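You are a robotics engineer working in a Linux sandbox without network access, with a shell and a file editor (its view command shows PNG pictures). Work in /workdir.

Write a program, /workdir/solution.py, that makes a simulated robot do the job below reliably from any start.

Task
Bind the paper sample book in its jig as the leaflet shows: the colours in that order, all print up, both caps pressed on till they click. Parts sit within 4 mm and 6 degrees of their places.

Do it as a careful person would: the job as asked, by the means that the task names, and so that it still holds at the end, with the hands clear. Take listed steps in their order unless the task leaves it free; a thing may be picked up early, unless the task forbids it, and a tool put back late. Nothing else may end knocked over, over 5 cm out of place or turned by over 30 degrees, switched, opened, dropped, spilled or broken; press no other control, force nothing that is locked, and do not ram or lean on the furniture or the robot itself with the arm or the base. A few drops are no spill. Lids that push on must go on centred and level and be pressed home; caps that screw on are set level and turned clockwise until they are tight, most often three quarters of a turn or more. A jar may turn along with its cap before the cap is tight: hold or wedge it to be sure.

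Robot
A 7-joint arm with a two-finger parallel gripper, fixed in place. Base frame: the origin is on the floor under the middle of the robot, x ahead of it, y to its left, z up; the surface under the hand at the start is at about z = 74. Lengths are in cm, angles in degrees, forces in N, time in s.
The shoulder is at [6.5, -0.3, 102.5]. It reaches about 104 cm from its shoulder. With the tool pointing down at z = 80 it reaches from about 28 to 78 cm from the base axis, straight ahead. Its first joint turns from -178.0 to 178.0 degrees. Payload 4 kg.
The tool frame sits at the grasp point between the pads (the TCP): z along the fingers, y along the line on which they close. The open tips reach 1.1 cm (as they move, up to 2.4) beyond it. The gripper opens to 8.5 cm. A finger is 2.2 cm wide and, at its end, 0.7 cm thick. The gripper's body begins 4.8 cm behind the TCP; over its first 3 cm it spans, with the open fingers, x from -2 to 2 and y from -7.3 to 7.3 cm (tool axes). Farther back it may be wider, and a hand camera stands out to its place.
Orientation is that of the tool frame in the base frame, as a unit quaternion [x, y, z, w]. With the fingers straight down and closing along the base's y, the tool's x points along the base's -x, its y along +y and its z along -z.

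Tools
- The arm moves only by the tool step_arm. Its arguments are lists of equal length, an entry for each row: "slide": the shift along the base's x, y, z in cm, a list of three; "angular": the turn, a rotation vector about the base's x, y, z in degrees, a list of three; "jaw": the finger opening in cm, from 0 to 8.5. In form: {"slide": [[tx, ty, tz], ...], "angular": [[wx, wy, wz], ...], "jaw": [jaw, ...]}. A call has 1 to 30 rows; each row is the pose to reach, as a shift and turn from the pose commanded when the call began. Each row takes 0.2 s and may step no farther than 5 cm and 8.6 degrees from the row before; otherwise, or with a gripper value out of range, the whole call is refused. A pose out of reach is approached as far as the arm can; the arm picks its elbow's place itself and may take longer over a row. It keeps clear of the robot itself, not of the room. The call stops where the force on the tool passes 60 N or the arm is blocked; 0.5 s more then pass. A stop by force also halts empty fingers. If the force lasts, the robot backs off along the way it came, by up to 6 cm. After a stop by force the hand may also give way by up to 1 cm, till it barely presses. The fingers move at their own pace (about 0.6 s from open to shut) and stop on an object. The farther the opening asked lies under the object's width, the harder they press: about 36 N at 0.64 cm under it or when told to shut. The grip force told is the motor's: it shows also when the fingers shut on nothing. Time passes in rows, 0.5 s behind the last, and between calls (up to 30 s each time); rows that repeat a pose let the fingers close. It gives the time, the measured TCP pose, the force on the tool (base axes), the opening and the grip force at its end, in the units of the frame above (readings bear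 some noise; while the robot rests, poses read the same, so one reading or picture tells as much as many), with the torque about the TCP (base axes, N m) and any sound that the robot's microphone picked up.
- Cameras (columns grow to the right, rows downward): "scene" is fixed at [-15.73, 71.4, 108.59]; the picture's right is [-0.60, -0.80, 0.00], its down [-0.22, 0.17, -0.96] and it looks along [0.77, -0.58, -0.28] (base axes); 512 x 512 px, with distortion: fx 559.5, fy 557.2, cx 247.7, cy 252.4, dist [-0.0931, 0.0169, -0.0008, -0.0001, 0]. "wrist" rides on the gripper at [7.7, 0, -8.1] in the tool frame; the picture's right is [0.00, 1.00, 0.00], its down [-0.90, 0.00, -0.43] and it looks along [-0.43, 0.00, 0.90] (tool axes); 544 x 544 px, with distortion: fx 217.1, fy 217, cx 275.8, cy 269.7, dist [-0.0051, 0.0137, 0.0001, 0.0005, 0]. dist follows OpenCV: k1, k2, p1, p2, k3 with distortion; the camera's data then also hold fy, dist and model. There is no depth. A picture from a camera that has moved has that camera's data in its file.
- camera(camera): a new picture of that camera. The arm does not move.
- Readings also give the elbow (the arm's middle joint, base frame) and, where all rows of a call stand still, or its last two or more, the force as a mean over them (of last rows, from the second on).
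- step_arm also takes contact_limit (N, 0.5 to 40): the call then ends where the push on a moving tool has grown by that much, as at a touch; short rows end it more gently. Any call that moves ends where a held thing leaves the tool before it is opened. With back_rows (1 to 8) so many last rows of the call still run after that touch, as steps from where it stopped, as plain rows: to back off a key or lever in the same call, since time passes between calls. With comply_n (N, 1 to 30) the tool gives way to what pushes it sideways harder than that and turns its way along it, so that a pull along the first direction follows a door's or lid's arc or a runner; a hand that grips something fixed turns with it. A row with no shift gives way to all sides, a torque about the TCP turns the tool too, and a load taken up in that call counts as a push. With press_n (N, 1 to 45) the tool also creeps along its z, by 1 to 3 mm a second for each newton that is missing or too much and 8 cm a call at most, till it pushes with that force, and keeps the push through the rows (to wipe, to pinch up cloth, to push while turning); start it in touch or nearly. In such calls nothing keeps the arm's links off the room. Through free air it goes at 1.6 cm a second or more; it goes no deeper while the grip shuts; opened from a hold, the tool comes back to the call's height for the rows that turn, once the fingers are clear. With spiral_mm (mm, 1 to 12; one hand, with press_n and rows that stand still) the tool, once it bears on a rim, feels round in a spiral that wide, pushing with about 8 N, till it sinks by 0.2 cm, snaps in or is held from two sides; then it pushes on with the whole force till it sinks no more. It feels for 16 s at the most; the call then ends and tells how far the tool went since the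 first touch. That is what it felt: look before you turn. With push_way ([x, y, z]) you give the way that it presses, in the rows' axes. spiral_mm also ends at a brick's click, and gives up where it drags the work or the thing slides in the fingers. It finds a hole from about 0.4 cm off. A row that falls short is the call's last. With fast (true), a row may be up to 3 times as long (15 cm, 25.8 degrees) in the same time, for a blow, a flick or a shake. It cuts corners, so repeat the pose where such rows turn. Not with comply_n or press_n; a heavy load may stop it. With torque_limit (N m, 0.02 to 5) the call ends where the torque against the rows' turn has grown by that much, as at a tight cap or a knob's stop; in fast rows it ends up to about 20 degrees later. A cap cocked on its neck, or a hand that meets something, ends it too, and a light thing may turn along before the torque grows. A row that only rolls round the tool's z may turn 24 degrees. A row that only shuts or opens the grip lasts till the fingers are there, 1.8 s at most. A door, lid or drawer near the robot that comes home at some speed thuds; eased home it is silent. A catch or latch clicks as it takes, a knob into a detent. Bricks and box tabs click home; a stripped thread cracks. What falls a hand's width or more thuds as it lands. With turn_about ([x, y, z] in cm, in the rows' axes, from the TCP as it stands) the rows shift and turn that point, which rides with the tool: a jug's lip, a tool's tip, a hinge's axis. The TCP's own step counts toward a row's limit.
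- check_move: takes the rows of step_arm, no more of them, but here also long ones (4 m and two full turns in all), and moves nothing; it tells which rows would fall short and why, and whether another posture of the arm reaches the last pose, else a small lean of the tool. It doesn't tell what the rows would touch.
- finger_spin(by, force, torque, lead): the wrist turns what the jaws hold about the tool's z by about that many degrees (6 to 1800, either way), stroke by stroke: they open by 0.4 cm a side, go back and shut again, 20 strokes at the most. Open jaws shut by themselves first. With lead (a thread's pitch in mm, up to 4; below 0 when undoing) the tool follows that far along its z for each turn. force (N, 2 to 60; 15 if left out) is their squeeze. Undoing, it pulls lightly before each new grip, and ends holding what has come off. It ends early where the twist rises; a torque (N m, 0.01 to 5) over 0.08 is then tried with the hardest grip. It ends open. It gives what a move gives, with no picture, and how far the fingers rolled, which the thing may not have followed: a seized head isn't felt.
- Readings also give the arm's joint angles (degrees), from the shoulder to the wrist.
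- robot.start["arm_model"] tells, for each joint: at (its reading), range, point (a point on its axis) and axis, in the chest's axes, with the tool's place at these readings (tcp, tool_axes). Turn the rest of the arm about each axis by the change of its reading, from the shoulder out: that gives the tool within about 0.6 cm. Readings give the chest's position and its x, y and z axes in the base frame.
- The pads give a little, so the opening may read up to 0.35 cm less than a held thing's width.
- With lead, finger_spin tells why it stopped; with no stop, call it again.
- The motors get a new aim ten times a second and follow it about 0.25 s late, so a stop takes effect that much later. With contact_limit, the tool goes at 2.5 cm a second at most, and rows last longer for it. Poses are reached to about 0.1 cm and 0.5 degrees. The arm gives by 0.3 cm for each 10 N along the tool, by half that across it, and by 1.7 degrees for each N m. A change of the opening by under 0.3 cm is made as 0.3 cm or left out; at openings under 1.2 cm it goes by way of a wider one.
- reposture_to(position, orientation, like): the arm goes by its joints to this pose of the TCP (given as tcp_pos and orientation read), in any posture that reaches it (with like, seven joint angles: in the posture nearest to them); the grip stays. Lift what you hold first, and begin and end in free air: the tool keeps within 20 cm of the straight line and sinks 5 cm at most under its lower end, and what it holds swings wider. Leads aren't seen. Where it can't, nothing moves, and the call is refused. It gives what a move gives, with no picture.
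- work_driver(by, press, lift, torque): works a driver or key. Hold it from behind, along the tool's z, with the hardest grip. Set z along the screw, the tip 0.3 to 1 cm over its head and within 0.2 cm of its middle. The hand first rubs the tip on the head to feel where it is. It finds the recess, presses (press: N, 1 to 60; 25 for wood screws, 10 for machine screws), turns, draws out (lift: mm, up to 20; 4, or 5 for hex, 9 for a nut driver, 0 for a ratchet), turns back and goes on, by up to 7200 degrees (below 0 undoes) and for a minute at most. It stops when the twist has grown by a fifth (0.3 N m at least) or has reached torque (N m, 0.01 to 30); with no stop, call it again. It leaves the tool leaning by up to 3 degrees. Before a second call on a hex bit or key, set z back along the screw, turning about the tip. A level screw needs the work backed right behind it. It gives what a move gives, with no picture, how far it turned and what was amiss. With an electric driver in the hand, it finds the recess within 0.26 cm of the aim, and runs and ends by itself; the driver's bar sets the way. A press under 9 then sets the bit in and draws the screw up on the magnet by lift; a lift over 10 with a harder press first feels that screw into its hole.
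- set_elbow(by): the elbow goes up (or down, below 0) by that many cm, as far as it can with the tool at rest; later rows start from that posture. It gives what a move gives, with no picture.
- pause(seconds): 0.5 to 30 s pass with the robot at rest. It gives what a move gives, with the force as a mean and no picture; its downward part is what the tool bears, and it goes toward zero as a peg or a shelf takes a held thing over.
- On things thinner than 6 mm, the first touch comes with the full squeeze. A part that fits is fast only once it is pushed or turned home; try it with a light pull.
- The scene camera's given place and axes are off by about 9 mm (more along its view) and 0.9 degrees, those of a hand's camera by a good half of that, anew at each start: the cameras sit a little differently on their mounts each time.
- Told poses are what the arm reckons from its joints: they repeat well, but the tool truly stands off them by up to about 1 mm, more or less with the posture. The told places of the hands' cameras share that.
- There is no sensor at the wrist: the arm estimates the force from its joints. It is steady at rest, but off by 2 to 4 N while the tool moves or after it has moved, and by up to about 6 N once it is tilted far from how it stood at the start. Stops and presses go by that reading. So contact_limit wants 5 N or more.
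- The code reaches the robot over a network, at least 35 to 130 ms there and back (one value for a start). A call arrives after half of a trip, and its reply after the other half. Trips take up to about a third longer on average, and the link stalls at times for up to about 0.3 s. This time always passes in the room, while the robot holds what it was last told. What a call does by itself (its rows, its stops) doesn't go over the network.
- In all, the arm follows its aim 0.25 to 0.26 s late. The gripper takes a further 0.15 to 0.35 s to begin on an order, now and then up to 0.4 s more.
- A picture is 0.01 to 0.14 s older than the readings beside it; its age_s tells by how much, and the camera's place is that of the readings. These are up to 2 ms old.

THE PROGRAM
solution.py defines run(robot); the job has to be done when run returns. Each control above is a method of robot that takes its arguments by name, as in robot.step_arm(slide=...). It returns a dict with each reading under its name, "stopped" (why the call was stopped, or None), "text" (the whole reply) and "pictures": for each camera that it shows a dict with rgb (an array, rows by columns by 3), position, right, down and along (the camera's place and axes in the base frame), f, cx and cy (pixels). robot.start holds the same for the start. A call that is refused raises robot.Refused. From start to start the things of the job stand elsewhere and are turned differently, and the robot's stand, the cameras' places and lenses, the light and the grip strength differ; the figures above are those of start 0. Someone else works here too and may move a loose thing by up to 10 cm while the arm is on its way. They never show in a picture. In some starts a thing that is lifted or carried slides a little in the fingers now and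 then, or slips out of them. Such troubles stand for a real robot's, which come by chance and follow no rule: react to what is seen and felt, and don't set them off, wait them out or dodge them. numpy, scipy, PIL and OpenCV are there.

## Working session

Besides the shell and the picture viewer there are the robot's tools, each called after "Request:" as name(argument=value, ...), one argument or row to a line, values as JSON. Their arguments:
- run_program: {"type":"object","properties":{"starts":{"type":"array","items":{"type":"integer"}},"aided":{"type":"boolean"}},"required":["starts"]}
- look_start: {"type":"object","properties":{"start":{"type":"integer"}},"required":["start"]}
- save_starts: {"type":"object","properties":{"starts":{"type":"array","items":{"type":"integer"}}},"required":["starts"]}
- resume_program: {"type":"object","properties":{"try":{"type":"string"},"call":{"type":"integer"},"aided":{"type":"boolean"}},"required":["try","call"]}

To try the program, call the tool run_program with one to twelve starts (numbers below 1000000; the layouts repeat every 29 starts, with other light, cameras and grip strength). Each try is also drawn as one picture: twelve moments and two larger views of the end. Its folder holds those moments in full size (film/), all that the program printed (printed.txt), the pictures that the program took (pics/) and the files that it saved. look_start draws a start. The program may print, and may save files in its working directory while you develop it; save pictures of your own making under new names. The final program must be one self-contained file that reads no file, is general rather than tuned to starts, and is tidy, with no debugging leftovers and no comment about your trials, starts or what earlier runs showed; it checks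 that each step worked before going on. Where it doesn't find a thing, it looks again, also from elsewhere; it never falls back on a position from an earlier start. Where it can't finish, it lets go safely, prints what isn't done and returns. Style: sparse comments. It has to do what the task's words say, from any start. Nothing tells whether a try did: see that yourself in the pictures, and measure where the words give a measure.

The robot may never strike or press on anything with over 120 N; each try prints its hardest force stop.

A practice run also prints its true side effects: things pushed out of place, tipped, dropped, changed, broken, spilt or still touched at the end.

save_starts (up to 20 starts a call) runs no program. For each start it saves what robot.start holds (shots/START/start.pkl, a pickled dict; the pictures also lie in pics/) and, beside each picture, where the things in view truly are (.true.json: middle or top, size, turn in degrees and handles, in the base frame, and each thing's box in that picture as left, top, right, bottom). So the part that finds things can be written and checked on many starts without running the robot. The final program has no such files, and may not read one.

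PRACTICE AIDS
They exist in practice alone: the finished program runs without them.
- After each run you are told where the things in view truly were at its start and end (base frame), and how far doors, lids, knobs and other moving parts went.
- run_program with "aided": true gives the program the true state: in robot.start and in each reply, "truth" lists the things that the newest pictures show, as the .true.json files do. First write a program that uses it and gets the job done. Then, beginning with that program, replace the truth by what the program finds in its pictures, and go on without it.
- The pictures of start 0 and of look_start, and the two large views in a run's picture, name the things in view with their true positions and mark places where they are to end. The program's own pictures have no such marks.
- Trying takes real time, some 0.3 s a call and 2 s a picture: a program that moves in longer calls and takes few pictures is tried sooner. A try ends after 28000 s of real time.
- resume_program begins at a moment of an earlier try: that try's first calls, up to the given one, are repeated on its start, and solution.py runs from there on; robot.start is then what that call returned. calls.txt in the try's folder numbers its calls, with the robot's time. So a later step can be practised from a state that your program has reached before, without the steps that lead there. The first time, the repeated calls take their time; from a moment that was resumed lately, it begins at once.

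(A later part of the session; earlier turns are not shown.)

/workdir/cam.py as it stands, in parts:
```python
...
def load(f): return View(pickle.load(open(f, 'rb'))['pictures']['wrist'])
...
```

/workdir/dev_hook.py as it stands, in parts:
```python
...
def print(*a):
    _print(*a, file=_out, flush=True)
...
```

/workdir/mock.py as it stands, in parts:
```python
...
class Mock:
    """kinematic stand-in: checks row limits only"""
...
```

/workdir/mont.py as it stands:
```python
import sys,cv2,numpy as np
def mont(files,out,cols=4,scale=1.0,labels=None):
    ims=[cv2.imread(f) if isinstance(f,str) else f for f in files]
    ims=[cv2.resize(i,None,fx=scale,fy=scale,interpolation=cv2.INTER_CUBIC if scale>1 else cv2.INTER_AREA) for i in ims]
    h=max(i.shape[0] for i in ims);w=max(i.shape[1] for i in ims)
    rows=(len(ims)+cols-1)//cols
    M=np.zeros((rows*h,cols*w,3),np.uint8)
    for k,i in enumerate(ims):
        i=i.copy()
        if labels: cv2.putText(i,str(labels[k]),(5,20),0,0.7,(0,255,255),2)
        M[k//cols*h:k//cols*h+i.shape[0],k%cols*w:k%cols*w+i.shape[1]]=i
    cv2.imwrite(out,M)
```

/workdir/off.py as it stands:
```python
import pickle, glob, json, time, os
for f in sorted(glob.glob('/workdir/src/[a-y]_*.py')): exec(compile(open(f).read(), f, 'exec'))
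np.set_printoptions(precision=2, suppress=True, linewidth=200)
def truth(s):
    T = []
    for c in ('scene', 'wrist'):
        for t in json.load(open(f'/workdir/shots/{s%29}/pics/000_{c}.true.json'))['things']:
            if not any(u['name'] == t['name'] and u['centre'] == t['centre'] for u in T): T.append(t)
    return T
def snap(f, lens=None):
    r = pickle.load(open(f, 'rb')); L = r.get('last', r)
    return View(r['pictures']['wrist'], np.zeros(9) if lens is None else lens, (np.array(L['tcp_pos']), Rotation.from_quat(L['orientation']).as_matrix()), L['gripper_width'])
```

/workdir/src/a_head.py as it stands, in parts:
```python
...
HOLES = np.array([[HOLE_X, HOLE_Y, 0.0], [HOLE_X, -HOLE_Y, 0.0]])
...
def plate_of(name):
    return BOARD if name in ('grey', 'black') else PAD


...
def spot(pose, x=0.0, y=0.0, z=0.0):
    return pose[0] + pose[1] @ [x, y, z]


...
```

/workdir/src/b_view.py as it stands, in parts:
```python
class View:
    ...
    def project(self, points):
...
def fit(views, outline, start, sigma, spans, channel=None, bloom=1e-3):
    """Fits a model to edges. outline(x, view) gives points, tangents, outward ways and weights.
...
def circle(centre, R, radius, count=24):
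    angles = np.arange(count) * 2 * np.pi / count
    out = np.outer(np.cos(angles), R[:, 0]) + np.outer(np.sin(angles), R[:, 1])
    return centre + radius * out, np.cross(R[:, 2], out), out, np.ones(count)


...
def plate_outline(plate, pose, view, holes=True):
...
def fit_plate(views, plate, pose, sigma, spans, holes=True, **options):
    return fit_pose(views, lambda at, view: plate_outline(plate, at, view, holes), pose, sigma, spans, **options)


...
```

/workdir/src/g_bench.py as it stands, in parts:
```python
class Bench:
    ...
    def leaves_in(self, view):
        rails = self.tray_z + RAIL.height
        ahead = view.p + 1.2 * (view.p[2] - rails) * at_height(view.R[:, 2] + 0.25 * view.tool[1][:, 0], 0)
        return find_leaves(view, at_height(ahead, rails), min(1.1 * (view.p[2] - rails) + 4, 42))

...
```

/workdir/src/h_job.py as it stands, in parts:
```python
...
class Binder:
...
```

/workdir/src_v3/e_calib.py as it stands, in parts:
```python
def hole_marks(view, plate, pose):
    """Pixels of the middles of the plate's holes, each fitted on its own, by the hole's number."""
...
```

Request:
run_program(
  starts=[10,13,19,20,21,22],
  aided=true,
)

```text
start 10: the program ran to its end; ended at 679 s after 422 calls; force stops 0; side effects: binding post on the floor; picture: runs/024_start10/film.png
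truly, at the start (base frame, cm): binding jig middle [46.1, 27.2, 76.3], turned 8.0 degrees; grey punched board middle [30.5, 39.7, 76.0], turned -45.0 degrees; purple sample pad middle [74.7, 8.9, 76.2], turned -45.0 degrees; blue sample pad middle [32.6, 64.4, 76.2], turned -45.0 degrees; green sample pad middle [70.1, 26.9, 76.2], turned -45.0 degrees; yellow sample pad middle [19.2, 51.0, 76.2], turned -45.0 degrees; orange sample pad middle [63.4, 20.2, 76.2], turned -45.0 degrees; red sample pad middle [37.2, 46.4, 76.2], turned -45.0 degrees; pink sample pad middle [81.4, 15.6, 76.2], turned -45.0 degrees; white sample pad middle [25.9, 57.7, 76.2], turned -45.0 degrees; black title board middle [43.9, 53.1, 76.0], turned -45.0 degrees; brass binding post middle [55.2, 14.2, 79.0], turned -45.0 degrees; brass binding post middle [59.5, 10.0, 79.0], turned -45.0 degrees; brass post cap middle [50.7, 11.4, 75.8], turned -139.0 degrees; brass post cap middle [68.4, -4.8, 75.8], turned -41.0 degrees
truly, at the end (base frame, cm): binding jig middle [46.1, 27.2, 76.3], turned 8.0 degrees; grey punched board middle [30.5, 39.7, 76.0], turned -45.0 degrees; purple sample pad middle [74.7, 8.9, 76.2], turned -45.0 degrees; blue sample pad middle [32.6, 64.4, 76.2], turned -45.0 degrees; green sample pad middle [70.1, 26.9, 76.2], turned -45.0 degrees; yellow sample pad middle [19.2, 51.0, 76.2], turned -45.0 degrees; orange sample pad middle [63.4, 20.2, 76.2], turned -45.0 degrees; red sample pad middle [37.2, 46.4, 76.2], turned -45.0 degrees; pink sample pad middle [81.4, 15.6, 76.2], turned -45.0 degrees; white sample pad middle [25.9, 57.7, 76.2], turned -45.0 degrees; black title board middle [43.9, 53.1, 76.0], turned -45.0 degrees; brass binding post middle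 [40.8, 24.7, 80.6], turned -54.0 degrees; brass post cap middle [50.7, 11.4, 75.8], turned -139.0 degrees; brass post cap middle [68.4, -4.8, 75.8], turned -41.0 degrees; sample book board middle [50.3, 33.3, 74.9], turned -45.0 degrees; sample book leaflet middle [81.9, 48.5, 87.3], turned -31.0 degrees
second post: it slipped out of the fingers
first post: there is no place to set the first post down
second post: the second post is not where it was
second post: there is no way to grip the second post
second post: the second post is not where it was
second post: there is no way to grip the second post
second post: there is no way to grip the second post
second post: the second post is not where it was
second post: the second post is not where it was
FAILED the second post is not where it was

start 13: the program ran to its end; ended at 1753 s after 1107 calls; force stops 0; side effects: none; picture: runs/024_start13/film.png
truly, at the start (base frame, cm): binding jig middle [54.0, 15.8, 76.3], turned 63.0 degrees; grey punched board middle [34.0, 22.0, 76.0], turned -45.0 degrees; purple sample pad middle [78.2, -8.8, 76.2], turned -45.0 degrees; blue sample pad middle [36.1, 46.7, 76.2], turned -45.0 degrees; green sample pad middle [73.6, 9.3, 76.2], turned -45.0 degrees; yellow sample pad middle [22.7, 33.3, 76.2], turned -45.0 degrees; orange sample pad middle [66.9, 2.5, 76.2], turned -45.0 degrees; red sample pad middle [40.7, 28.7, 76.2], turned -45.0 degrees; pink sample pad middle [84.9, -2.1, 76.2], turned -45.0 degrees; white sample pad middle [29.4, 40.0, 76.2], turned -45.0 degrees; black title board middle [47.4, 35.4, 76.0], turned -45.0 degrees; brass binding post middle [58.8, -3.5, 79.0], turned -45.0 degrees; brass binding post middle [63.0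, -7.7, 79.0], turned -45.0 degrees; brass post cap middle [62.9, -14.1, 75.8], turned -55.0 degrees; brass post cap middle [66.1, -11.2, 75.8], turned 96.0 degrees; sample book board middle [53.8, 15.6, 74.9], turned -45.0 degrees
truly, at the end (base frame, cm): binding jig middle [54.0, 15.8, 76.3], turned 63.0 degrees; grey punched board middle [54.0, 15.8, 77.5], turned 62.0 degrees; purple sample pad middle [54.0, 15.8, 78.0], turned 63.0 degrees; blue sample pad middle [54.0, 15.8, 78.7], turned 63.0 degrees; green sample pad middle [53.9, 15.8, 79.4], turned 63.0 degrees; yellow sample pad middle [53.9, 15.8, 80.1], turned 63.0 degrees; orange sample pad middle [53.9, 15.9, 80.8], turned 63.0 degrees; red sample pad middle [53.8, 15.8, 81.5], turned 63.0 degrees; pink sample pad middle [53.8, 15.8, 82.2], turned 64.0 degrees; white sample pad middle [53.8, 15.8, 82.9], turned 63.0 degrees; black title board middle [53.8, 15.8, 83.4], turned 63.0 degrees; brass post cap middle [49.9, 11.7, 84.3], turned -27.0 degrees; brass post cap middle [52.9, 10.1, 84.3], turned 24.0 degrees; sample book board middle [53.8, 15.6, 74.9], turned -45.0 degrees; sample book leaflet middle [70.9, 46.5, 87.3], turned -48.0 degrees
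first post: it slipped out of the fingers
second post: it slipped out of the fingers
grey: it slipped out of the fingers
grey: the fingers missed the grey
grey: the fingers missed the grey
grey: the fingers missed the grey
blue: it slipped out of the fingers
yellow: it slipped out of the fingers
orange: it slipped out of the fingers
red: it slipped out of the fingers
pink: it slipped out of the fingers
black: it slipped out of the fingers
first cap: it slipped out of the fingers
first cap: the arm cannot unwind (it found no way there; nothing moved)
finished

start 19: the program ran to its end; ended at 874 s after 445 calls; force stops 0; side effects: sample book leaflet is still touched; picture: runs/024_start19/film.png
truly, at the start (base frame, cm): binding jig middle [42.3, 17.5, 76.3], turned -42.0 degrees; grey punched board middle [26.9, 29.1, 76.0], turned -45.0 degrees; purple sample pad middle [71.1, -1.7, 76.2], turned -45.0 degrees; blue sample pad middle [29.1, 53.8, 76.2], turned -45.0 degrees; green sample pad middle [66.5, 16.3, 76.2], turned -45.0 degrees; yellow sample pad middle [15.6, 40.4, 76.2], turned -45.0 degrees; orange sample pad middle [59.8, 9.6, 76.2], turned -45.0 degrees; red sample pad middle [33.7, 35.8, 76.2], turned -45.0 degrees; pink sample pad middle [77.9, 5.0, 76.2], turned -45.0 degrees; white sample pad middle [22.3, 47.1, 76.2], turned -45.0 degrees; black title board middle [40.4, 42.5, 76.0], turned -45.0 degrees; brass binding post middle [51.7, 3.6, 79.0], turned -45.0 degrees; brass binding post middle [55.9, -0.6, 79.0], turned -45.0 degrees; brass post cap middle [46.2, 3.7, 75.8], turned -146.0 degrees; brass post cap middle [67.2, -14.0, 75.8], turned -108.0 degrees; sample book board middle [46.7, 22.7, 74.9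], turned -45.0 degrees
truly, at the end (base frame, cm): binding jig middle [42.3, 17.5, 76.3], turned -42.0 degrees; purple sample pad middle [71.1, -1.7, 76.2], turned -45.0 degrees; orange sample pad middle [59.8, 9.6, 76.2], turned -45.0 degrees; pink sample pad middle [77.9, 5.0, 76.2], turned -45.0 degrees; brass post cap middle [46.2, 3.7, 75.8], turned -146.0 degrees; brass post cap middle [67.2, -14.0, 75.8], turned -108.0 degrees; sample book leaflet middle [73.9, 50.2, 87.3], turned -57.0 degrees; sample book board middle [46.7, 22.7, 74.9], turned -45.0 degrees
first post: it slipped out of the fingers
second post: it slipped out of the fingers
grey: the grey is not where it was
grey: there is no way to grip the grey
grey: there is no way to grip the grey
grey: there is no way to grip the grey
grey: there is no way to grip the grey
grey: there is no way to grip the grey
grey: there is no way to grip the grey
grey: there is no way to grip the grey
FAILED there is no way to grip the grey

start 20: the program ran to its end; ended at 50 s after 37 calls; force stops 0; side effects: none; picture: runs/024_start20/film.png
truly, at the start (base frame, cm): binding jig middle [46.4, 27.0, 76.3], turned 63.0 degrees; grey punched board middle [30.5, 32.6, 76.0], turned -45.0 degrees; purple sample pad middle [74.7, 1.8, 76.2], turned -45.0 degrees; blue sample pad middle [32.6, 57.3, 76.2], turned -45.0 degrees; green sample pad middle [70.1, 19.9, 76.2], turned -45.0 degrees; yellow sample pad middle [19.2, 43.9, 76.2], turned -45.0 degrees; orange sample pad middle [63.4, 13.2, 76.2], turned -45.0 degrees; red sample pad middle [37.2, 39.3, 76.2], turned -45.0 degrees; pink sample pad middle [81.4, 8.6, 76.2], turned -45.0 degrees; white sample pad middle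 [25.9, 50.6, 76.2], turned -45.0 degrees; black title board middle [43.9, 46.0, 76.0], turned -45.0 degrees; brass binding post middle [55.2, 7.1, 79.0], turned -45.0 degrees; brass binding post middle [59.5, 2.9, 79.0], turned -45.0 degrees; brass post cap middle [58.1, -3.9, 75.8], turned -137.0 degrees; brass post cap middle [51.8, 4.8, 75.8], turned 109.0 degrees
truly, at the end (base frame, cm): binding jig middle [46.4, 27.0, 76.3], turned 63.0 degrees; grey punched board middle [30.5, 32.6, 76.0], turned -45.0 degrees; purple sample pad middle [74.7, 1.8, 76.2], turned -45.0 degrees; blue sample pad middle [32.6, 57.3, 76.2], turned -45.0 degrees; green sample pad middle [70.1, 19.9, 76.2], turned -45.0 degrees; yellow sample pad middle [19.2, 43.9, 76.2], turned -45.0 degrees; orange sample pad middle [63.4, 13.2, 76.2], turned -45.0 degrees; red sample pad middle [37.2, 39.3, 76.2], turned -45.0 degrees; pink sample pad middle [81.4, 8.6, 76.2], turned -45.0 degrees; white sample pad middle [25.9, 50.6, 76.2], turned -45.0 degrees; black title board middle [43.9, 46.0, 76.0], turned -45.0 degrees; brass binding post middle [55.2, 7.1, 79.0], turned -45.0 degrees; brass binding post middle [59.5, 2.9, 79.0], turned -45.0 degrees; brass post cap middle [58.1, -3.9, 75.8], turned -137.0 degrees; brass post cap middle [51.8, 4.8, 75.8], turned 109.0 degrees; address label middle [8.1, 79.5, 81.6], turned -45.0 degrees
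FAILED too few holes show to calibrate the camera

start 21: the program ran to its end; ended at 961 s after 592 calls; force stops 0; side effects: none; picture: runs/024_start21/film.png
truly, at the start (base frame, cm): binding jig middle [53.5, 17.4, 76.3], turned 58.0 degrees; grey punched board middle [37.5, 32.6, 76.0], turned -45.0 degrees; purple sample pad middle [81.7, 1.8, 76.2], turned -45.0 degrees; blue sample pad middle [39.7, 57.3, 76.2], turned -45.0 degrees; green sample pad middle [77.1, 19.9, 76.2], turned -45.0 degrees; yellow sample pad middle [26.2, 43.9, 76.2], turned -45.0 degrees; orange sample pad middle [70.4, 13.2, 76.2], turned -45.0 degrees; red sample pad middle [44.3, 39.3, 76.2], turned -45.0 degrees; pink sample pad middle [88.5, 8.6, 76.2], turned -45.0 degrees; white sample pad middle [33.0, 50.6, 76.2], turned -45.0 degrees; black title board middle [51.0, 46.0, 76.0], turned -45.0 degrees; brass binding post middle [62.3, 7.1, 79.0], turned -45.0 degrees; brass binding post middle [66.5, 2.9, 79.0], turned -45.0 degrees; brass post cap middle [64.1, 11.2, 75.8], turned -133.0 degrees; brass post cap middle [77.4, -9.1, 75.8], turned 3.0 degrees; sample book board middle [57.3, 26.2, 74.9], turned -45.0 degrees
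truly, at the end (base frame, cm): binding jig middle [53.5, 17.4, 76.3], turned 58.0 degrees; grey punched board middle [53.5, 17.5, 77.5], turned 59.0 degrees; purple sample pad middle [53.5, 17.5, 78.0], turned 59.0 degrees; blue sample pad middle [53.5, 17.4, 78.7], turned 58.0 degrees; green sample pad middle [53.5, 17.4, 79.4], turned 58.0 degrees; yellow sample pad middle [53.5, 17.4, 80.1], turned 58.0 degrees; orange sample pad middle [53.5, 17.4, 80.8], turned 57.0 degrees; red sample pad middle [52.8, 30.1, 76.6], turned 178.0 degrees; pink sample pad middle [88.5, 8.6, 76.2], turned -45.0 degrees; white sample pad middle [33.0, 50.6, 76.2], turned -45.0 degrees; black title board middle [51.0, 46.0, 76.0], turned -45.0 degrees; brass binding post middle [52.0, 11.8, 80.6], turned -39.0 degrees; brass binding post middle [49.1, 13.6, 80.6], turned -25.0 degrees; brass post cap middle [64.1, 11.2, 75.8], turned -133.0 degrees; sample book board middle [57.3, 26.2, 74.9], turned -45.0 degrees
grey: it slipped out of the fingers
purple: it slipped out of the fingers
orange: it slipped out of the fingers
red: it slipped out of the fingers
red: there is no way to grip the red
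red: there is no way to grip the red
red: there is no way to grip the red
red: there is no way to grip the red
red: there is no way to grip the red
red: there is no way to grip the red
red: there is no way to grip the red
FAILED there is no way to grip the red

start 22: the program ran to its end; ended at 50 s after 37 calls; force stops 0; side effects: none; picture: runs/024_start22/film.png
truly, at the start (base frame, cm): binding jig middle [56.6, 22.3, 76.3], turned -150.0 degrees; grey punched board middle [41.1, 29.1, 76.0], turned -45.0 degrees; purple sample pad middle [85.3, -1.7, 76.2], turned -45.0 degrees; blue sample pad middle [43.2, 53.8, 76.2], turned -45.0 degrees; green sample pad middle [80.7, 16.3, 76.2], turned -45.0 degrees; yellow sample pad middle [29.8, 40.4, 76.2], turned -45.0 degrees; orange sample pad middle [74.0, 9.6, 76.2], turned -45.0 degrees; red sample pad middle [47.8, 35.8, 76.2], turned -45.0 degrees; pink sample pad middle [92.0, 5.0, 76.2], turned -45.0 degrees; white sample pad middle [36.5, 47.1, 76.2], turned -45.0 degrees; black title board middle [54.5, 42.5, 76.0], turned -45.0 degrees; brass binding post middle [65.8, 3.6, 79.0], turned -45.0 degrees; brass binding post middle [70.1, -0.6, 79.0], turned -45.0 degrees; brass post cap middle [84.4, -9.4, 75.8], turned -31.0 degrees; brass post cap middle [60.7, 9.8, 75.8], turned -125.0 degrees; sample book board middle [60.9, 22.7, 74.9], turned -45.0 degrees
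truly, at the end (base frame, cm): binding jig middle [56.6, 22.3, 76.3], turned -150.0 degrees; grey punched board middle [41.1, 29.1, 76.0], turned -45.0 degrees; purple sample pad middle [85.3, -1.7, 76.2], turned -45.0 degrees; blue sample pad middle [43.2, 53.8, 76.2], turned -45.0 degrees; green sample pad middle [80.7, 16.3, 76.2], turned -45.0 degrees; yellow sample pad middle [29.8, 40.4, 76.2], turned -45.0 degrees; orange sample pad middle [74.0, 9.6, 76.2], turned -45.0 degrees; red sample pad middle [47.8, 35.8, 76.2], turned -45.0 degrees; pink sample pad middle [92.0, 5.0, 76.2], turned -45.0 degrees; white sample pad middle [36.5, 47.1, 76.2], turned -45.0 degrees; black title board middle [54.5, 42.5, 76.0], turned -45.0 degrees; brass binding post middle [65.8, 3.6, 79.0], turned -45.0 degrees; brass binding post middle [70.1, -0.6, 79.0], turned -45.0 degrees; brass post cap middle [84.4, -9.4, 75.8], turned -31.0 degrees; brass post cap middle [60.7, 9.8, 75.8], turned -125.0 degrees; address label middle [18.7, 75.9, 81.6], turned -45.0 degrees
FAILED too few holes show to calibrate the camera
```

```bash
cd /workdir && cat jb.py && cat sm.py && cat runs/024_start20/log.txt | cut -c1-170 | head -50
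```

```text
exec(open('mock.py').read().split("if __name__")[0]); exec(open('exp/full.py').read().split('RESUME = None')[0])
import sys
def job_at(run,name):
    job=Binder(Mock(int(run.split('start')[1])%29)); S=pickle.load(open(f'runs/{run}/state.pkl','rb'))['states'][name][1]; restore(job,S)
    return job,[p for p in job.bench.parts if p.name==name][0]
def desc(c): return c and (c[0][0],round(tool_yaw(c[0][1])),round(np.degrees(np.arcsin(c[0][1][2,0]))),c[1])
import sys,pickle,cv2,numpy as np
from mont import mont
# usage: sm.py run out cols scale x0,y0,x1,y1 n1 n2 ...
run,out,cols,scale,box=sys.argv[1:6]; ns=[int(n) for n in sys.argv[6:]]
x0,y0,x1,y1=map(int,box.split(','))
ims=[]
for n in ns:
    p=pickle.load(open(f'runs/{run}/snap_{n:03d}.pkl','rb'))['pictures']
    ims.append(np.ascontiguousarray(list(p.values())[0]['rgb'][y0:y1,x0:x1,::-1]))
mont(ims,out,int(cols),float(scale),ns)
[1] step  4.2 [24.0, 38.64, 103.36] yaw 65.1 tilt 26.2 F [-0.2, 1.0, -2.4] M [0.2, -0.23, 0.0] w 8.51 0.0 q0,38  
[2] snap 1
[3] step  6.0 [36.15, 30.07, 103.31] yaw 44.9 tilt 26.0 F [0.2, 0.3, -2.4] M [0.19, -0.1, 0.09] w 8.51 0.0 q0,38  
[4] snap 2
[5] step  7.8 [44.63, 17.99, 103.31] yaw 25.1 tilt 25.9 F [0.5, -1.3, -2.8] M [0.42, -0.27, 0.03] w 8.51 0.0 q0,38  
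[6] snap 3
[7] step  9.6 [48.4, 3.66, 103.34] yaw 5.1 tilt 26.0 F [1.3, -0.5, -1.6] M [0.24, -0.08, 0.18] w 8.51 0.0 q0,38  
[8] snap 4
[9] step  11.5 [47.15, -11.04, 103.38] yaw -14.7 tilt 26.0 F [1.6, -1.7, -1.6] M [0.34, 0.06, 0.25] w 8.51 0.0 q0,38  
[10] snap 5
[11] step  18.6 [37.84, 39.84, 92.78] yaw -63.5 tilt 5.2 F [0.7, -0.7, -0.9] M [0.29, -0.12, 0.13] w 8.51 0.0 q-16,68  
[12] step  20.5 [24.56, 55.05, 90.13] yaw -75.9 tilt 0.0 F [0.3, 0.3, 0.2] M [0.05, -0.12, 0.19] w 8.51 0.1 q-24,71  
[13] snap 6
[14] step  23.9 [14.47, 55.43, 88.65] yaw -20.9 tilt 35.2 F [1.6, -2.1, -1.3] M [0.29, -0.07, 0.12] w 8.51 0.0 q10,79  
[15] step  24.8 [14.49, 55.47, 87.25] yaw -21.0 tilt 35.2 F [1.0, -2.8, -1.7] M [0.22, -0.18, 0.47] w 8.51 0.1 q10,78  
[16] snap 7
[17] step  26.0 [14.5, 55.46, 88.65] yaw -21.0 tilt 35.0 F [1.5, -2.2, -2.1] M [0.18, -0.12, 0.16] w 8.51 0.1 q10,79  
[18] step  28.2 [21.61, 50.57, 101.78] yaw 9.2 tilt 4.8 F [0.9, 0.5, -1.3] M [0.09, 0.06, 0.11] w 8.51 0.0 q0,76  
[19] snap 8
[20] step  30.0 [26.58, 51.2, 90.74] yaw -1.1 tilt -20.2 F [-0.2, 0.0, 0.6] M [0.13, -0.16, 0.15] w 8.51 0.0 q-20,79  
[21] snap 9
[22] step  33.1 [25.88, 52.22, 90.66] yaw 69.3 tilt -20.0 F [0.7, -1.4, -0.6] M [0.3, -0.03, 0.03] w 8.51 0.0 q3,100  
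[23] snap 10
[24] step  35.7 [22.25, 42.59, 88.62] yaw 69.3 tilt 25.0 F [0.3, 0.8, -1.1] M [0.01, -0.19, 0.08] w 8.51 0.0 q8,11  
[25] step  36.7 [22.27, 42.62, 87.26] yaw 69.3 tilt 24.9 F [0.7, 0.2, -1.0] M [0.17, -0.09, 0.05] w 8.51 0.0 q8,8  
[26] snap 11
[27] step  37.8 [22.3, 42.63, 88.63] yaw 69.3 tilt 24.9 F [0.3, -0.9, -1.8] M [0.37, -0.11, -0.02] w 8.51 0.1 q8,11  
[28] step  40.8 [28.49, 48.71, 90.2] yaw 139.3 tilt -0.0 F [0.3, -0.1, -0.2] M [0.13, -0.12, 0.07] w 8.51 0.0 q21,65  
[29] snap 12
[30] step  42.9 [36.6, 46.96, 88.6] yaw 159.0 tilt 34.9 F [-1.2, 1.8, 0.3] M [-0.04, -0.31, 0.28] w 8.51 0.1 q8,78  
[31] step  43.9 [36.58, 47.06, 87.29] yaw 159.1 tilt 34.9 F [-1.4, 0.9, 0.9] M [-0.03, -0.4, 0.26] w 8.51 0.1 q8,77  
[32] snap 13
[33] step  45.0 [36.59, 47.03, 88.62] yaw 158.9 tilt 34.9 F [-0.9, 1.2, -0.5] M [-0.07, -0.28, 0.15] w 8.51 0.1 q8,78  
[34] step  47.8 [28.72, 53.42, 90.14] yaw -145.8 tilt -0.0 F [0.7, -1.3, -0.5] M [0.3, 0.07, 0.04] w 8.51 0.1 q36,75  
[35] snap 14
[36] step  49.5 [28.85, 53.46, 101.74] yaw -145.8 tilt 5.0 F [-0.2, 0.4, 0.8] M [0.01, -0.1, 0.14] w 8.51 0.0 q31,97  
[37] snap 15
FAILED too few holes show to calibrate the camera
lens [0. 0. 0. 0. 0. 0. 0. 0. 0.] floor 74.0
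```

```bash
cd /workdir && python3 sm.py 024_start20 v/a.png 3 0.7 0,0,544,544 1 2 3 6 8 11 && python3 sm.py 024_start22 v/b.png 3 0.7 0,0,544,544 1 2 3 6 8 11 && cat mock.py && cat > t25.py <<'E'
exec(open('jb.py').read())
for run in sys.argv[1:]:
    job=Binder(Mock(int(run.split('start')[1])%29)); b=job.bench
    for k in range(1,16):
        v=snap(f'runs/{run}/snap_{k:03d}.pkl',np.zeros(9))
        f=b.leaves_in(v)
        print(run,k,[(n,len(hole_marks(v,plate_of(n),p))) for n,p in f.items()])
E
python3 t25.py 024_start20 024_start22 024_start21
```

```text
exec(open('off.py').read())
class Mock:
    """kinematic stand-in: checks row limits only"""
    def __init__(s, start):
        s.start = pickle.load(open(f'shots/{start}/start.pkl', 'rb')); s.p = np.array(s.start['tcp_pos']); s.R = Rotation.from_quat(s.start['orientation']).as_matrix()
        s.K = Kinematics(s.start); s.q7 = s.start['joint angles'][6]; s.t = 0
    def step_arm(s, slide, angular, jaw, **kw):
        assert 1 <= len(slide) <= 30
        lp, lR = s.p, s.R
        for d, w in zip(slide, angular):
            p, R = s.p + d, turn(w) @ s.R
            assert np.linalg.norm(p - lp) <= 5 and np.linalg.norm(turn_of(R @ lR.T)) <= 8.6
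            s.q7 += wrap(tool_yaw(R) - yaw_of(p - WRIST * R[:, 2] - s.K.shoulder) - s.q7)
            lp, lR = p, R
        s.p, s.R = lp, lR; s.t += 0.2 * len(slide) + .5
        return {'text': '', 'stopped': None, 'tcp_pos': s.p, 'orientation': Rotation.from_matrix(s.R).as_quat(), 'gripper_width': jaw[-1], 'joint angles': [0] * 6 + [s.q7]}
if __name__ == '__main__':
    m = Mock(5); a = Arm(m); b = Bench(a); a.look = lambda: None
    for centre in (np.array([37.2, 46.4, 76.6]), np.array([30.5, 39.7, 76.2]), np.array([41.1, 36.1, 76.2])):
      for distance, swing, slant in ((20, 0, -30), (20, 0, 25), (20, 70, -10), (22, 90, 25), (20, 145, -10), (32, 145, -5), (32, -60, -5), (22, -90, 25), (20, -145, -10), (20, -70, -30)):
        t = time.time(); b.view_of(centre, distance + 2, swing, slant); print(a.p, round(tool_yaw(a.R)), round(np.degrees(np.arcsin(a.R[2, 0]))), m.K.posture(a.p, a.R).round(), round(m.t), round(time.time() - t, 2))
024_start20 1 [('white', 2), ('black', 1), ('blue', 0), ('yellow', 0), ('red', 2)]
024_start20 2 [('white', 2), ('red', 0), ('blue', 2), ('orange', 2), ('green', 2)]
024_start20 3 [('pink', 2), ('purple', 2), ('red', 2), ('orange', 2), ('green', 2), ('black', 2)]
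024_start20 4 [('orange', 0), ('purple', 0), ('pink', 0), ('green', 0)]
024_start20 5 [('orange', 0), ('purple', 2), ('green', 0), ('pink', 2)]
024_start20 6 [('blue', 0), ('white', 2)]
024_start20 7 [('red', 0), ('white', 0)]
024_start20 8 [('white', 0), ('blue', 0), ('yellow', 0), ('red', 0), ('grey', 0)]
024_start20 9 [('white', 2), ('yellow', 2)]
024_start20 10 [('white', 0), ('yellow', 0), ('red', 0)]
024_start20 11 [('white', 0), ('blue', 1), ('red', 0)]
024_start20 12 [('blue', 0), ('red', 0), ('yellow', 0)]
024_start20 13 [('white', 1), ('yellow', 2)]
024_start20 14 [('white', 0), ('blue', 0), ('red', 0)]
024_start20 15 [('blue', 2), ('white', 0), ('yellow', 2), ('black', 0), ('red', 0), ('grey', 0)]
024_start22 1 [('blue', 0), ('red', 0), ('white', 2), ('black', 0), ('yellow', 0)]
024_start22 2 [('blue', 0), ('black', 0), ('red', 0), ('white', 2), ('yellow', 2)]
024_start22 3 [('white', 2), ('green', 0), ('red', 2), ('black', 1), ('blue', 2), ('orange', 1), ('pink', 0)]
024_start22 4 [('red', 2), ('green', 0), ('purple', 0), ('orange', 0), ('black', 2)]
024_start22 5 [('orange', 0), ('purple', 0), ('green', 0), ('pink', 0)]
024_start22 6 [('blue', 0), ('white', 0), ('yellow', 0)]
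024_start22 7 [('white', 0), ('blue', 0), ('black', 0)]
024_start22 8 [('blue', 0), ('white', 0), ('red', 0), ('yellow', 2), ('grey', 0)]
024_start22 9 [('yellow', 2), ('white', 2), ('blue', 2)]
024_start22 10 [('red', 0), ('white', 0), ('yellow', 2), ('grey', 2)]
024_start22 11 [('blue', 1), ('white', 2), ('red', 2), ('black', 0)]
024_start22 12 [('blue', 0), ('white', 0), ('yellow', 0), ('red', 0)]
024_start22 13 [('yellow', 2), ('white', 2)]
024_start22 14 [('blue', 1), ('white', 1), ('yellow', 0), ('red', 0), ('grey', 0)]
024_start22 15 [('blue', 2), ('white', 2), ('yellow', 0), ('red', 0), ('grey', 0)]
024_start21 1 [('red', 2), ('white', 2), ('blue', 2), ('yellow', 2), ('black', 2)]
024_start21 2 [('red', 2), ('blue', 2), ('black', 2), ('white', 2), ('yellow', 2), ('green', 2), ('orange', 2), ('grey', 2)]
024_start21 3 [('pink', 2), ('red', 2), ('black', 2), ('green', 2), ('orange', 2), ('purple', 2), ('blue', 2), ('yellow', 2), ('white', 2)]
024_start21 4 [('orange', 2), ('green', 2), ('purple', 2), ('pink', 2), ('red', 2)]
024_start21 5 [('orange', 2), ('purple', 2), ('green', 2), ('pink', 2)]
024_start21 6 [('blue', 2), ('white', 2)]
024_start21 7 [('blue', 2), ('white', 2), ('black', 2), ('red', 2), ('grey', 2)]
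024_start21 8 [('blue', 2), ('white', 2), ('yellow', 2), ('red', 2), ('grey', 2)]
024_start21 9 [('white', 2), ('yellow', 2)]
024_start21 10 [('white', 2), ('red', 2), ('yellow', 2)]
024_start21 11 [('blue', 2), ('red', 2), ('white', 2), ('black', 2)]
024_start21 12 [('blue', 2), ('white', 2), ('yellow', 2), ('red', 2)]
024_start21 13 [('white', 2), ('yellow', 2)]
024_start21 14 [('white', 2), ('blue', 2), ('red', 2)]
024_start21 15 [('white', 2), ('blue', 2), ('yellow', 2), ('red', 2), ('grey', 2)]
```

View /workdir/v/a.png

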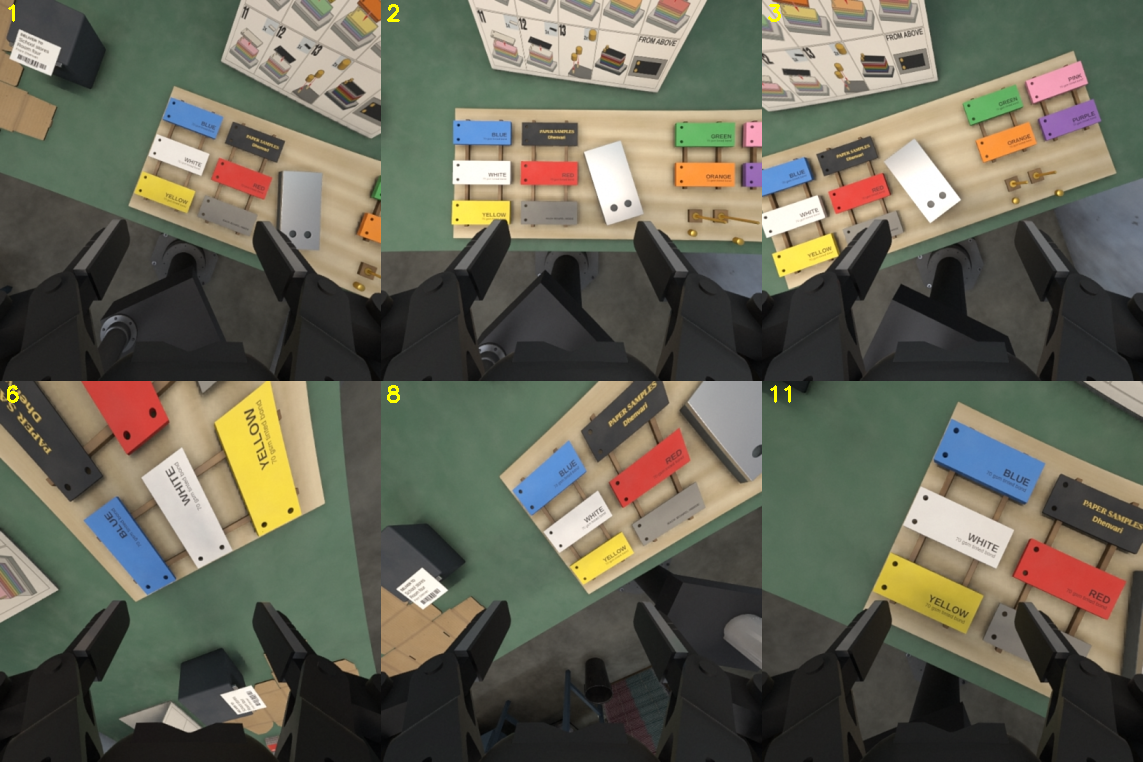

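```bash
cd /workdir && cat off.py && cat > t26.py <<'E'
exec(open('jb.py').read())
run=sys.argv[1]
job=Binder(Mock(int(run.split('start')[1])%29)); b=job.bench
ims=[]
for k in (7,8,10,12,14):
    v=snap(f'runs/{run}/snap_{k:03d}.pkl',np.zeros(9))
    T={t['name'].split()[0]:t for t in pickle.load(open(f'runs/{run}/snap_{k:03d}.pkl','rb'))['truth']}
    f=b.leaves_in(v)
    im=cv2.resize(np.ascontiguousarray(v.rgb[...,::-1]).astype(np.uint8),None,fx=3,fy=3,interpolation=cv2.INTER_CUBIC)
    for n,p in f.items():
        pl=plate_of(n)
        q,share=fit_plate([v],pl,p,(0.5,0.5,2,1e-2,1e-2,4),(5,3,2,1.5))
        out=[]
        for hole in HOLES:
            x, sh = fit([v], lambda x, _: circle(spot(p, *(hole + [x[0], x[1], 0])), p[1], pl.hole + x[2]), np.zeros(3), (0.2, 0.2, 0.05), (2, 1.5, 1))
            out.append((x.round(2),round(sh,2)))
        print(k,n,p[0]-T[n]['centre'],q[0]-T[n]['centre'],round(share,2),out)
        for u in v.project(plate_outline(pl,p,v)[0]): cv2.circle(im,tuple(((u+0.5)*3).astype(int)),1,(255,0,255),-1)
    ims.append(im)
cv2.imwrite('v/a.png',ims[2][:900,400:1400])
E
python3 t26.py 024_start20; grep -h '^lens' runs/0[12]*/log.txt | sort -u | cut -c1-120
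```

```text
import pickle, glob, json, time, os
for f in sorted(glob.glob('/workdir/src/[a-y]_*.py')): exec(compile(open(f).read(), f, 'exec'))
np.set_printoptions(precision=2, suppress=True, linewidth=200)
def truth(s):
    T = []
    for c in ('scene', 'wrist'):
        for t in json.load(open(f'/workdir/shots/{s%29}/pics/000_{c}.true.json'))['things']:
            if not any(u['name'] == t['name'] and u['centre'] == t['centre'] for u in T): T.append(t)
    return T
def snap(f, lens=None):
    r = pickle.load(open(f, 'rb')); L = r.get('last', r)
    return View(r['pictures']['wrist'], np.zeros(9) if lens is None else lens, (np.array(L['tcp_pos']), Rotation.from_quat(L['orientation']).as_matrix()), L['gripper_width'])
7 red [ 1.5 -1.2  0.4] [ 1.32 -1.09  0.55] 0.48 [(array([0.1 , 0.01, 0.01]), np.float64(0.3)), (array([0.02, 0.03, 0.01]), np.float64(0.29))]
7 white [ 0.67 -0.63  0.4 ] [ 0.52 -0.49  0.65] 0.48 [(array([0.1 , 0.04, 0.01]), np.float64(0.21)), (array([ 0.16, -0.03,  0.01]), np.float64(0.25))]
8 white [0.66 0.03 0.4 ] [0.48 0.18 1.67] 1.0 [(array([-0.14, -0.13, -0.02]), np.float64(0.35)), (array([-0.19,  0.04, -0.01]), np.float64(0.37))]
8 blue [1.01 0.21 0.4 ] [0.6  0.11 1.56] 1.0 [(array([-0.18, -0.06, -0.01]), np.float64(0.29)), (array([-0.22,  0.03, -0.02]), np.float64(0.29))]
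8 yellow [ 0.15 -0.29  0.4 ] [0.39 0.27 1.69] 0.94 [(array([ 0.32, -0.01, -0.02]), np.float64(0.5)), (array([-0.17,  0.07, -0.02]), np.float64(0.48))]
8 red [ 0.93 -0.55  0.4 ] [ 0.38 -0.01  1.53] 1.0 [(array([-0.22, -0.02, -0.01]), np.float64(0.25)), (array([0.07, 0.01, 0.  ]), np.float64(0.12))]
8 grey [ 0.54 -0.78  0.2 ] [ 0.25 -0.    1.33] 0.98 [(array([-0.21, -0.04, -0.02]), np.float64(0.3)), (array([ 0.05,  0.01, -0.  ]), np.float64(0.21))]
10 white [0.24 0.2  0.4 ] [0.23 0.12 0.31] 0.5 [(array([-0.07, -0.11,  0.  ]), np.float64(0.25)), (array([-0.01,  0.09,  0.  ]), np.float64(0.27))]
10 yellow [-0.19 -0.06  0.4 ] [-0.24 -0.24  0.25] 0.5 [(array([-0.09,  0.07, -0.01]), np.float64(0.21)), (array([ 0.02,  0.14, -0.01]), np.float64(0.23))]
10 red [ 0.73 -0.63  0.4 ] [ 0.7  -0.52  0.47] 0.6 [(array([ 0.01,  0.05, -0.  ]), np.float64(0.33)), (array([0.08, 0.1 , 0.01]), np.float64(0.33))]
12 blue [0.36 0.38 0.4 ] [0.34 0.38 0.43] 0.52 [(array([0.02, 0.03, 0.02]), np.float64(0.25)), (array([-0.02,  0.06,  0.  ]), np.float64(0.28))]
12 red [ 0.19 -0.98  0.4 ] [ 0.12 -0.89  0.5 ] 0.5 [(array([ 0.02, -0.03,  0.01]), np.float64(0.34)), (array([ 0.08,  0.04, -0.  ]), np.float64(0.29))]
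12 yellow [-0.82 -0.43  0.4 ] [-0.82 -0.41  0.42] 0.5 [(array([-0.03,  0.01, -0.  ]), np.float64(0.18)), (array([ 0.03, -0.02,  0.01]), np.float64(0.26))]
14 white [-0.08 -0.57  0.4 ] [-0.09 -0.57  0.42] 0.43 [(array([0.01, 0.02, 0.  ]), np.float64(0.21)), (array([-0.01, -0.02,  0.01]), np.float64(0.25))]
14 blue [ 0.4  -0.27  0.4 ] [ 0.38 -0.28  0.43] 0.51 [(array([ 0.05, -0.02, -0.01]), np.float64(0.29)), (array([-0.02,  0.08, -0.  ]), np.float64(0.21))]
14 red [ 0.2  -1.61  0.4 ] [ 0.16 -1.57  0.45] 0.48 [(array([0.01, 0.01, 0.01]), np.float64(0.25)), (array([ 0.02, -0.  ,  0.01]), np.float64(0.25))]
lens [ 0.07 -0.02 -0.37 -0.53  0.04 -0.12 -0.24  0.23  0.04] floor 73.96815082317416
lens [ 0.07 -0.49  0.91  0.13  0.76  0.12  0.42 -0.22  0.35] floor 73.97678641208321 tray [60.7  29.76 75.18] 134.921217
lens [ 0.08 -0.04 -0.36 -0.54  0.02 -0.13 -0.2   0.2   0.  ] floor 73.97671748603264
lens [ 0.09 -0.43  0.88  0.24  0.81  0.03  0.06 -0.03  0.23] floor 74.0207779626065
lens [ 0.11  0.29  0.05  0.31 -0.12  0.56  0.55  0.1  -0.35] floor 73.91693743473829
lens [ 0.18 -0.48  0.47 -0.68  0.08 -0.52  0.19 -0.29  0.6 ] floor 73.90526796553524
lens [ 0.22 -0.3  -0.44  0.01 -0.12 -0.18  0.21  0.14 -0.11] floor 73.97402012230258
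lens [ 0.26 -0.26 -0.41  0.04 -0.14 -0.21 -0.06  0.33 -0.08] floor 73.98044118022378
lens [ 0.29  0.05 -0.39  0.27 -0.33 -0.6   1.26 -0.09  0.59] floor 74.0194644546361
lens [ 0.3   0.05 -0.4   0.34 -0.32 -0.61  1.61 -0.07  0.34] floor 74.01319864371027
lens [ 0.3  -0.2  -0.28  0.59  0.44  0.74  0.04 -0.07  0.21] floor 73.95036692696416
lens [ 0.42  0.13  0.3  -0.03  0.48 -0.01  0.17  0.11  0.27] floor 73.97257000440473
lens [ 0.47  0.03 -0.04  0.22  0.22 -0.02  0.69  0.02  0.25] floor 73.91876093099677
lens [ 0.53 -0.22  0.98 -0.2   0.19 -0.79 -0.24  0.2  -0.09] floor 73.97794220632413
lens [ 0.67  0.09 -0.09  0.2   0.17 -0.18 -0.29  0.05 -0.08] floor 73.99739838252809
lens [-0.01 -0.34 -0.22  0.23 -0.46  0.13  0.12 -0.17 -0.25] floor 73.91483987923723
lens [-0.02  0.09  0.42  0.42  0.77  0.19 -0.34  0.55 -0.7 ] floor 74.00484089259925
lens [-0.02 -0.36 -0.28  0.19 -0.43  0.14  0.48 -0.16 -0.22] floor 73.92750896034224
lens [-0.03  0.35 -0.43  0.02 -0.03  0.48 -0.3   0.32 -0.13] floor 73.9921106099319
lens [-0.05  0.34 -0.47 -0.04 -0.05  0.46 -0.3   0.06 -0.02] floor 73.98798288941879
lens [-0.05  0.43 -0.55  0.14 -0.04  0.51  0.05  0.31 -0.12] floor 74.06823262941721 tray [50.15 33.29 75.27] 135.001241
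lens [-0.06  0.2  -0.2   0.47 -0.29  0.09 -1.08  0.33  0.38] floor 74.00712788436553
lens [-0.07  0.37 -0.49  0.1  -0.05  0.46 -0.14 -0.01 -0.41] floor 74.00546285215941
lens [-0.13  0.49 -0.06  0.76  0.41  0.28  0.36 -0.07 -0.22] floor 74.0180628378593
lens [-0.14  0.46  0.04  0.76  0.38  0.29 -0.11 -0.18 -0.29] floor 73.99181526315955
lens [-0.14  0.48 -0.04  0.78  0.42  0.29  0.37 -0.07 -0.3 ] floor 73.99603386787396
lens [-0.16  0.47 -0.    0.78  0.43  0.3   0.15 -0.17 -0.34] floor 73.99983984147181
lens [-0.21  0.19 -0.19 -0.1   0.48  0.16 -0.2  -0.04 -0.01] floor 74.00225549540917
lens [-0.21  0.65  0.57  0.36  0.2  -0.11 -0.61  0.36 -0.18] floor 73.9903362658703
lens [-0.21  0.69  0.45  0.37  0.22 -0.22 -0.33  0.32 -0.18] floor 73.96023441046856
lens [-0.22 -0.35  1.03 -0.14  0.07  0.94 -0.15 -0.07 -0.04] floor 74.00047354210511
lens [-0.23  0.05  0.61  0.14 -0.24  0.3  -0.33 -0.08  0.12] floor 73.94490654304306
lens [-0.24  0.04  0.59  0.1  -0.23  0.32 -0.42 -0.08  0.12] floor 73.965119378862
lens [-0.24  0.05  0.59  0.16 -0.2   0.32 -0.33 -0.02  0.03] floor 73.97334571676348
lens [-0.24  0.66  0.45  0.33  0.21 -0.23  0.02  0.09 -0.03] floor 73.95521946232759
lens [-0.24 -0.66 -0.36 -0.29 -0.39 -0.58 -0.12  0.1  -0.14] floor 73.9849508761158
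lens [-0.25 -0.66 -0.4  -0.29 -0.39 -0.57 -0.02 -0.01 -0.22] floor 73.98959553282414
lens [-0.26 -0.05 -0.14  0.31 -0.95  0.01  0.75 -0.38  1.34] floor 74.03380017329398
lens [-0.27  0.61  0.74  0.14  0.32 -0.14 -0.04 -0.01 -0.07] floor 73.99809778628298
lens [-0.28 -0.09 -0.17  0.29 -0.95  0.02  1.05 -0.58  1.04] floor 74.0600267407896
lens [-0.3   0.62  0.76  0.22  0.33  0.01 -0.15  0.02 -0.36] floor 73.99436593278506
lens [-0.31  0.3   0.8  -0.24 -0.33 -0.11  0.25  0.02 -0.09] floor 73.95627933542642
lens [-0.31  0.31  0.81 -0.28 -0.33 -0.18  0.    0.03  0.09] floor 73.970725412008
lens [-0.57 -0.09 -0.03  0.02  0.04  0.19  0.19  0.11 -0.08] floor 73.97333155549848
lens [0. 0. 0. 0. 0. 0. 0. 0. 0.] floor 74.0
```

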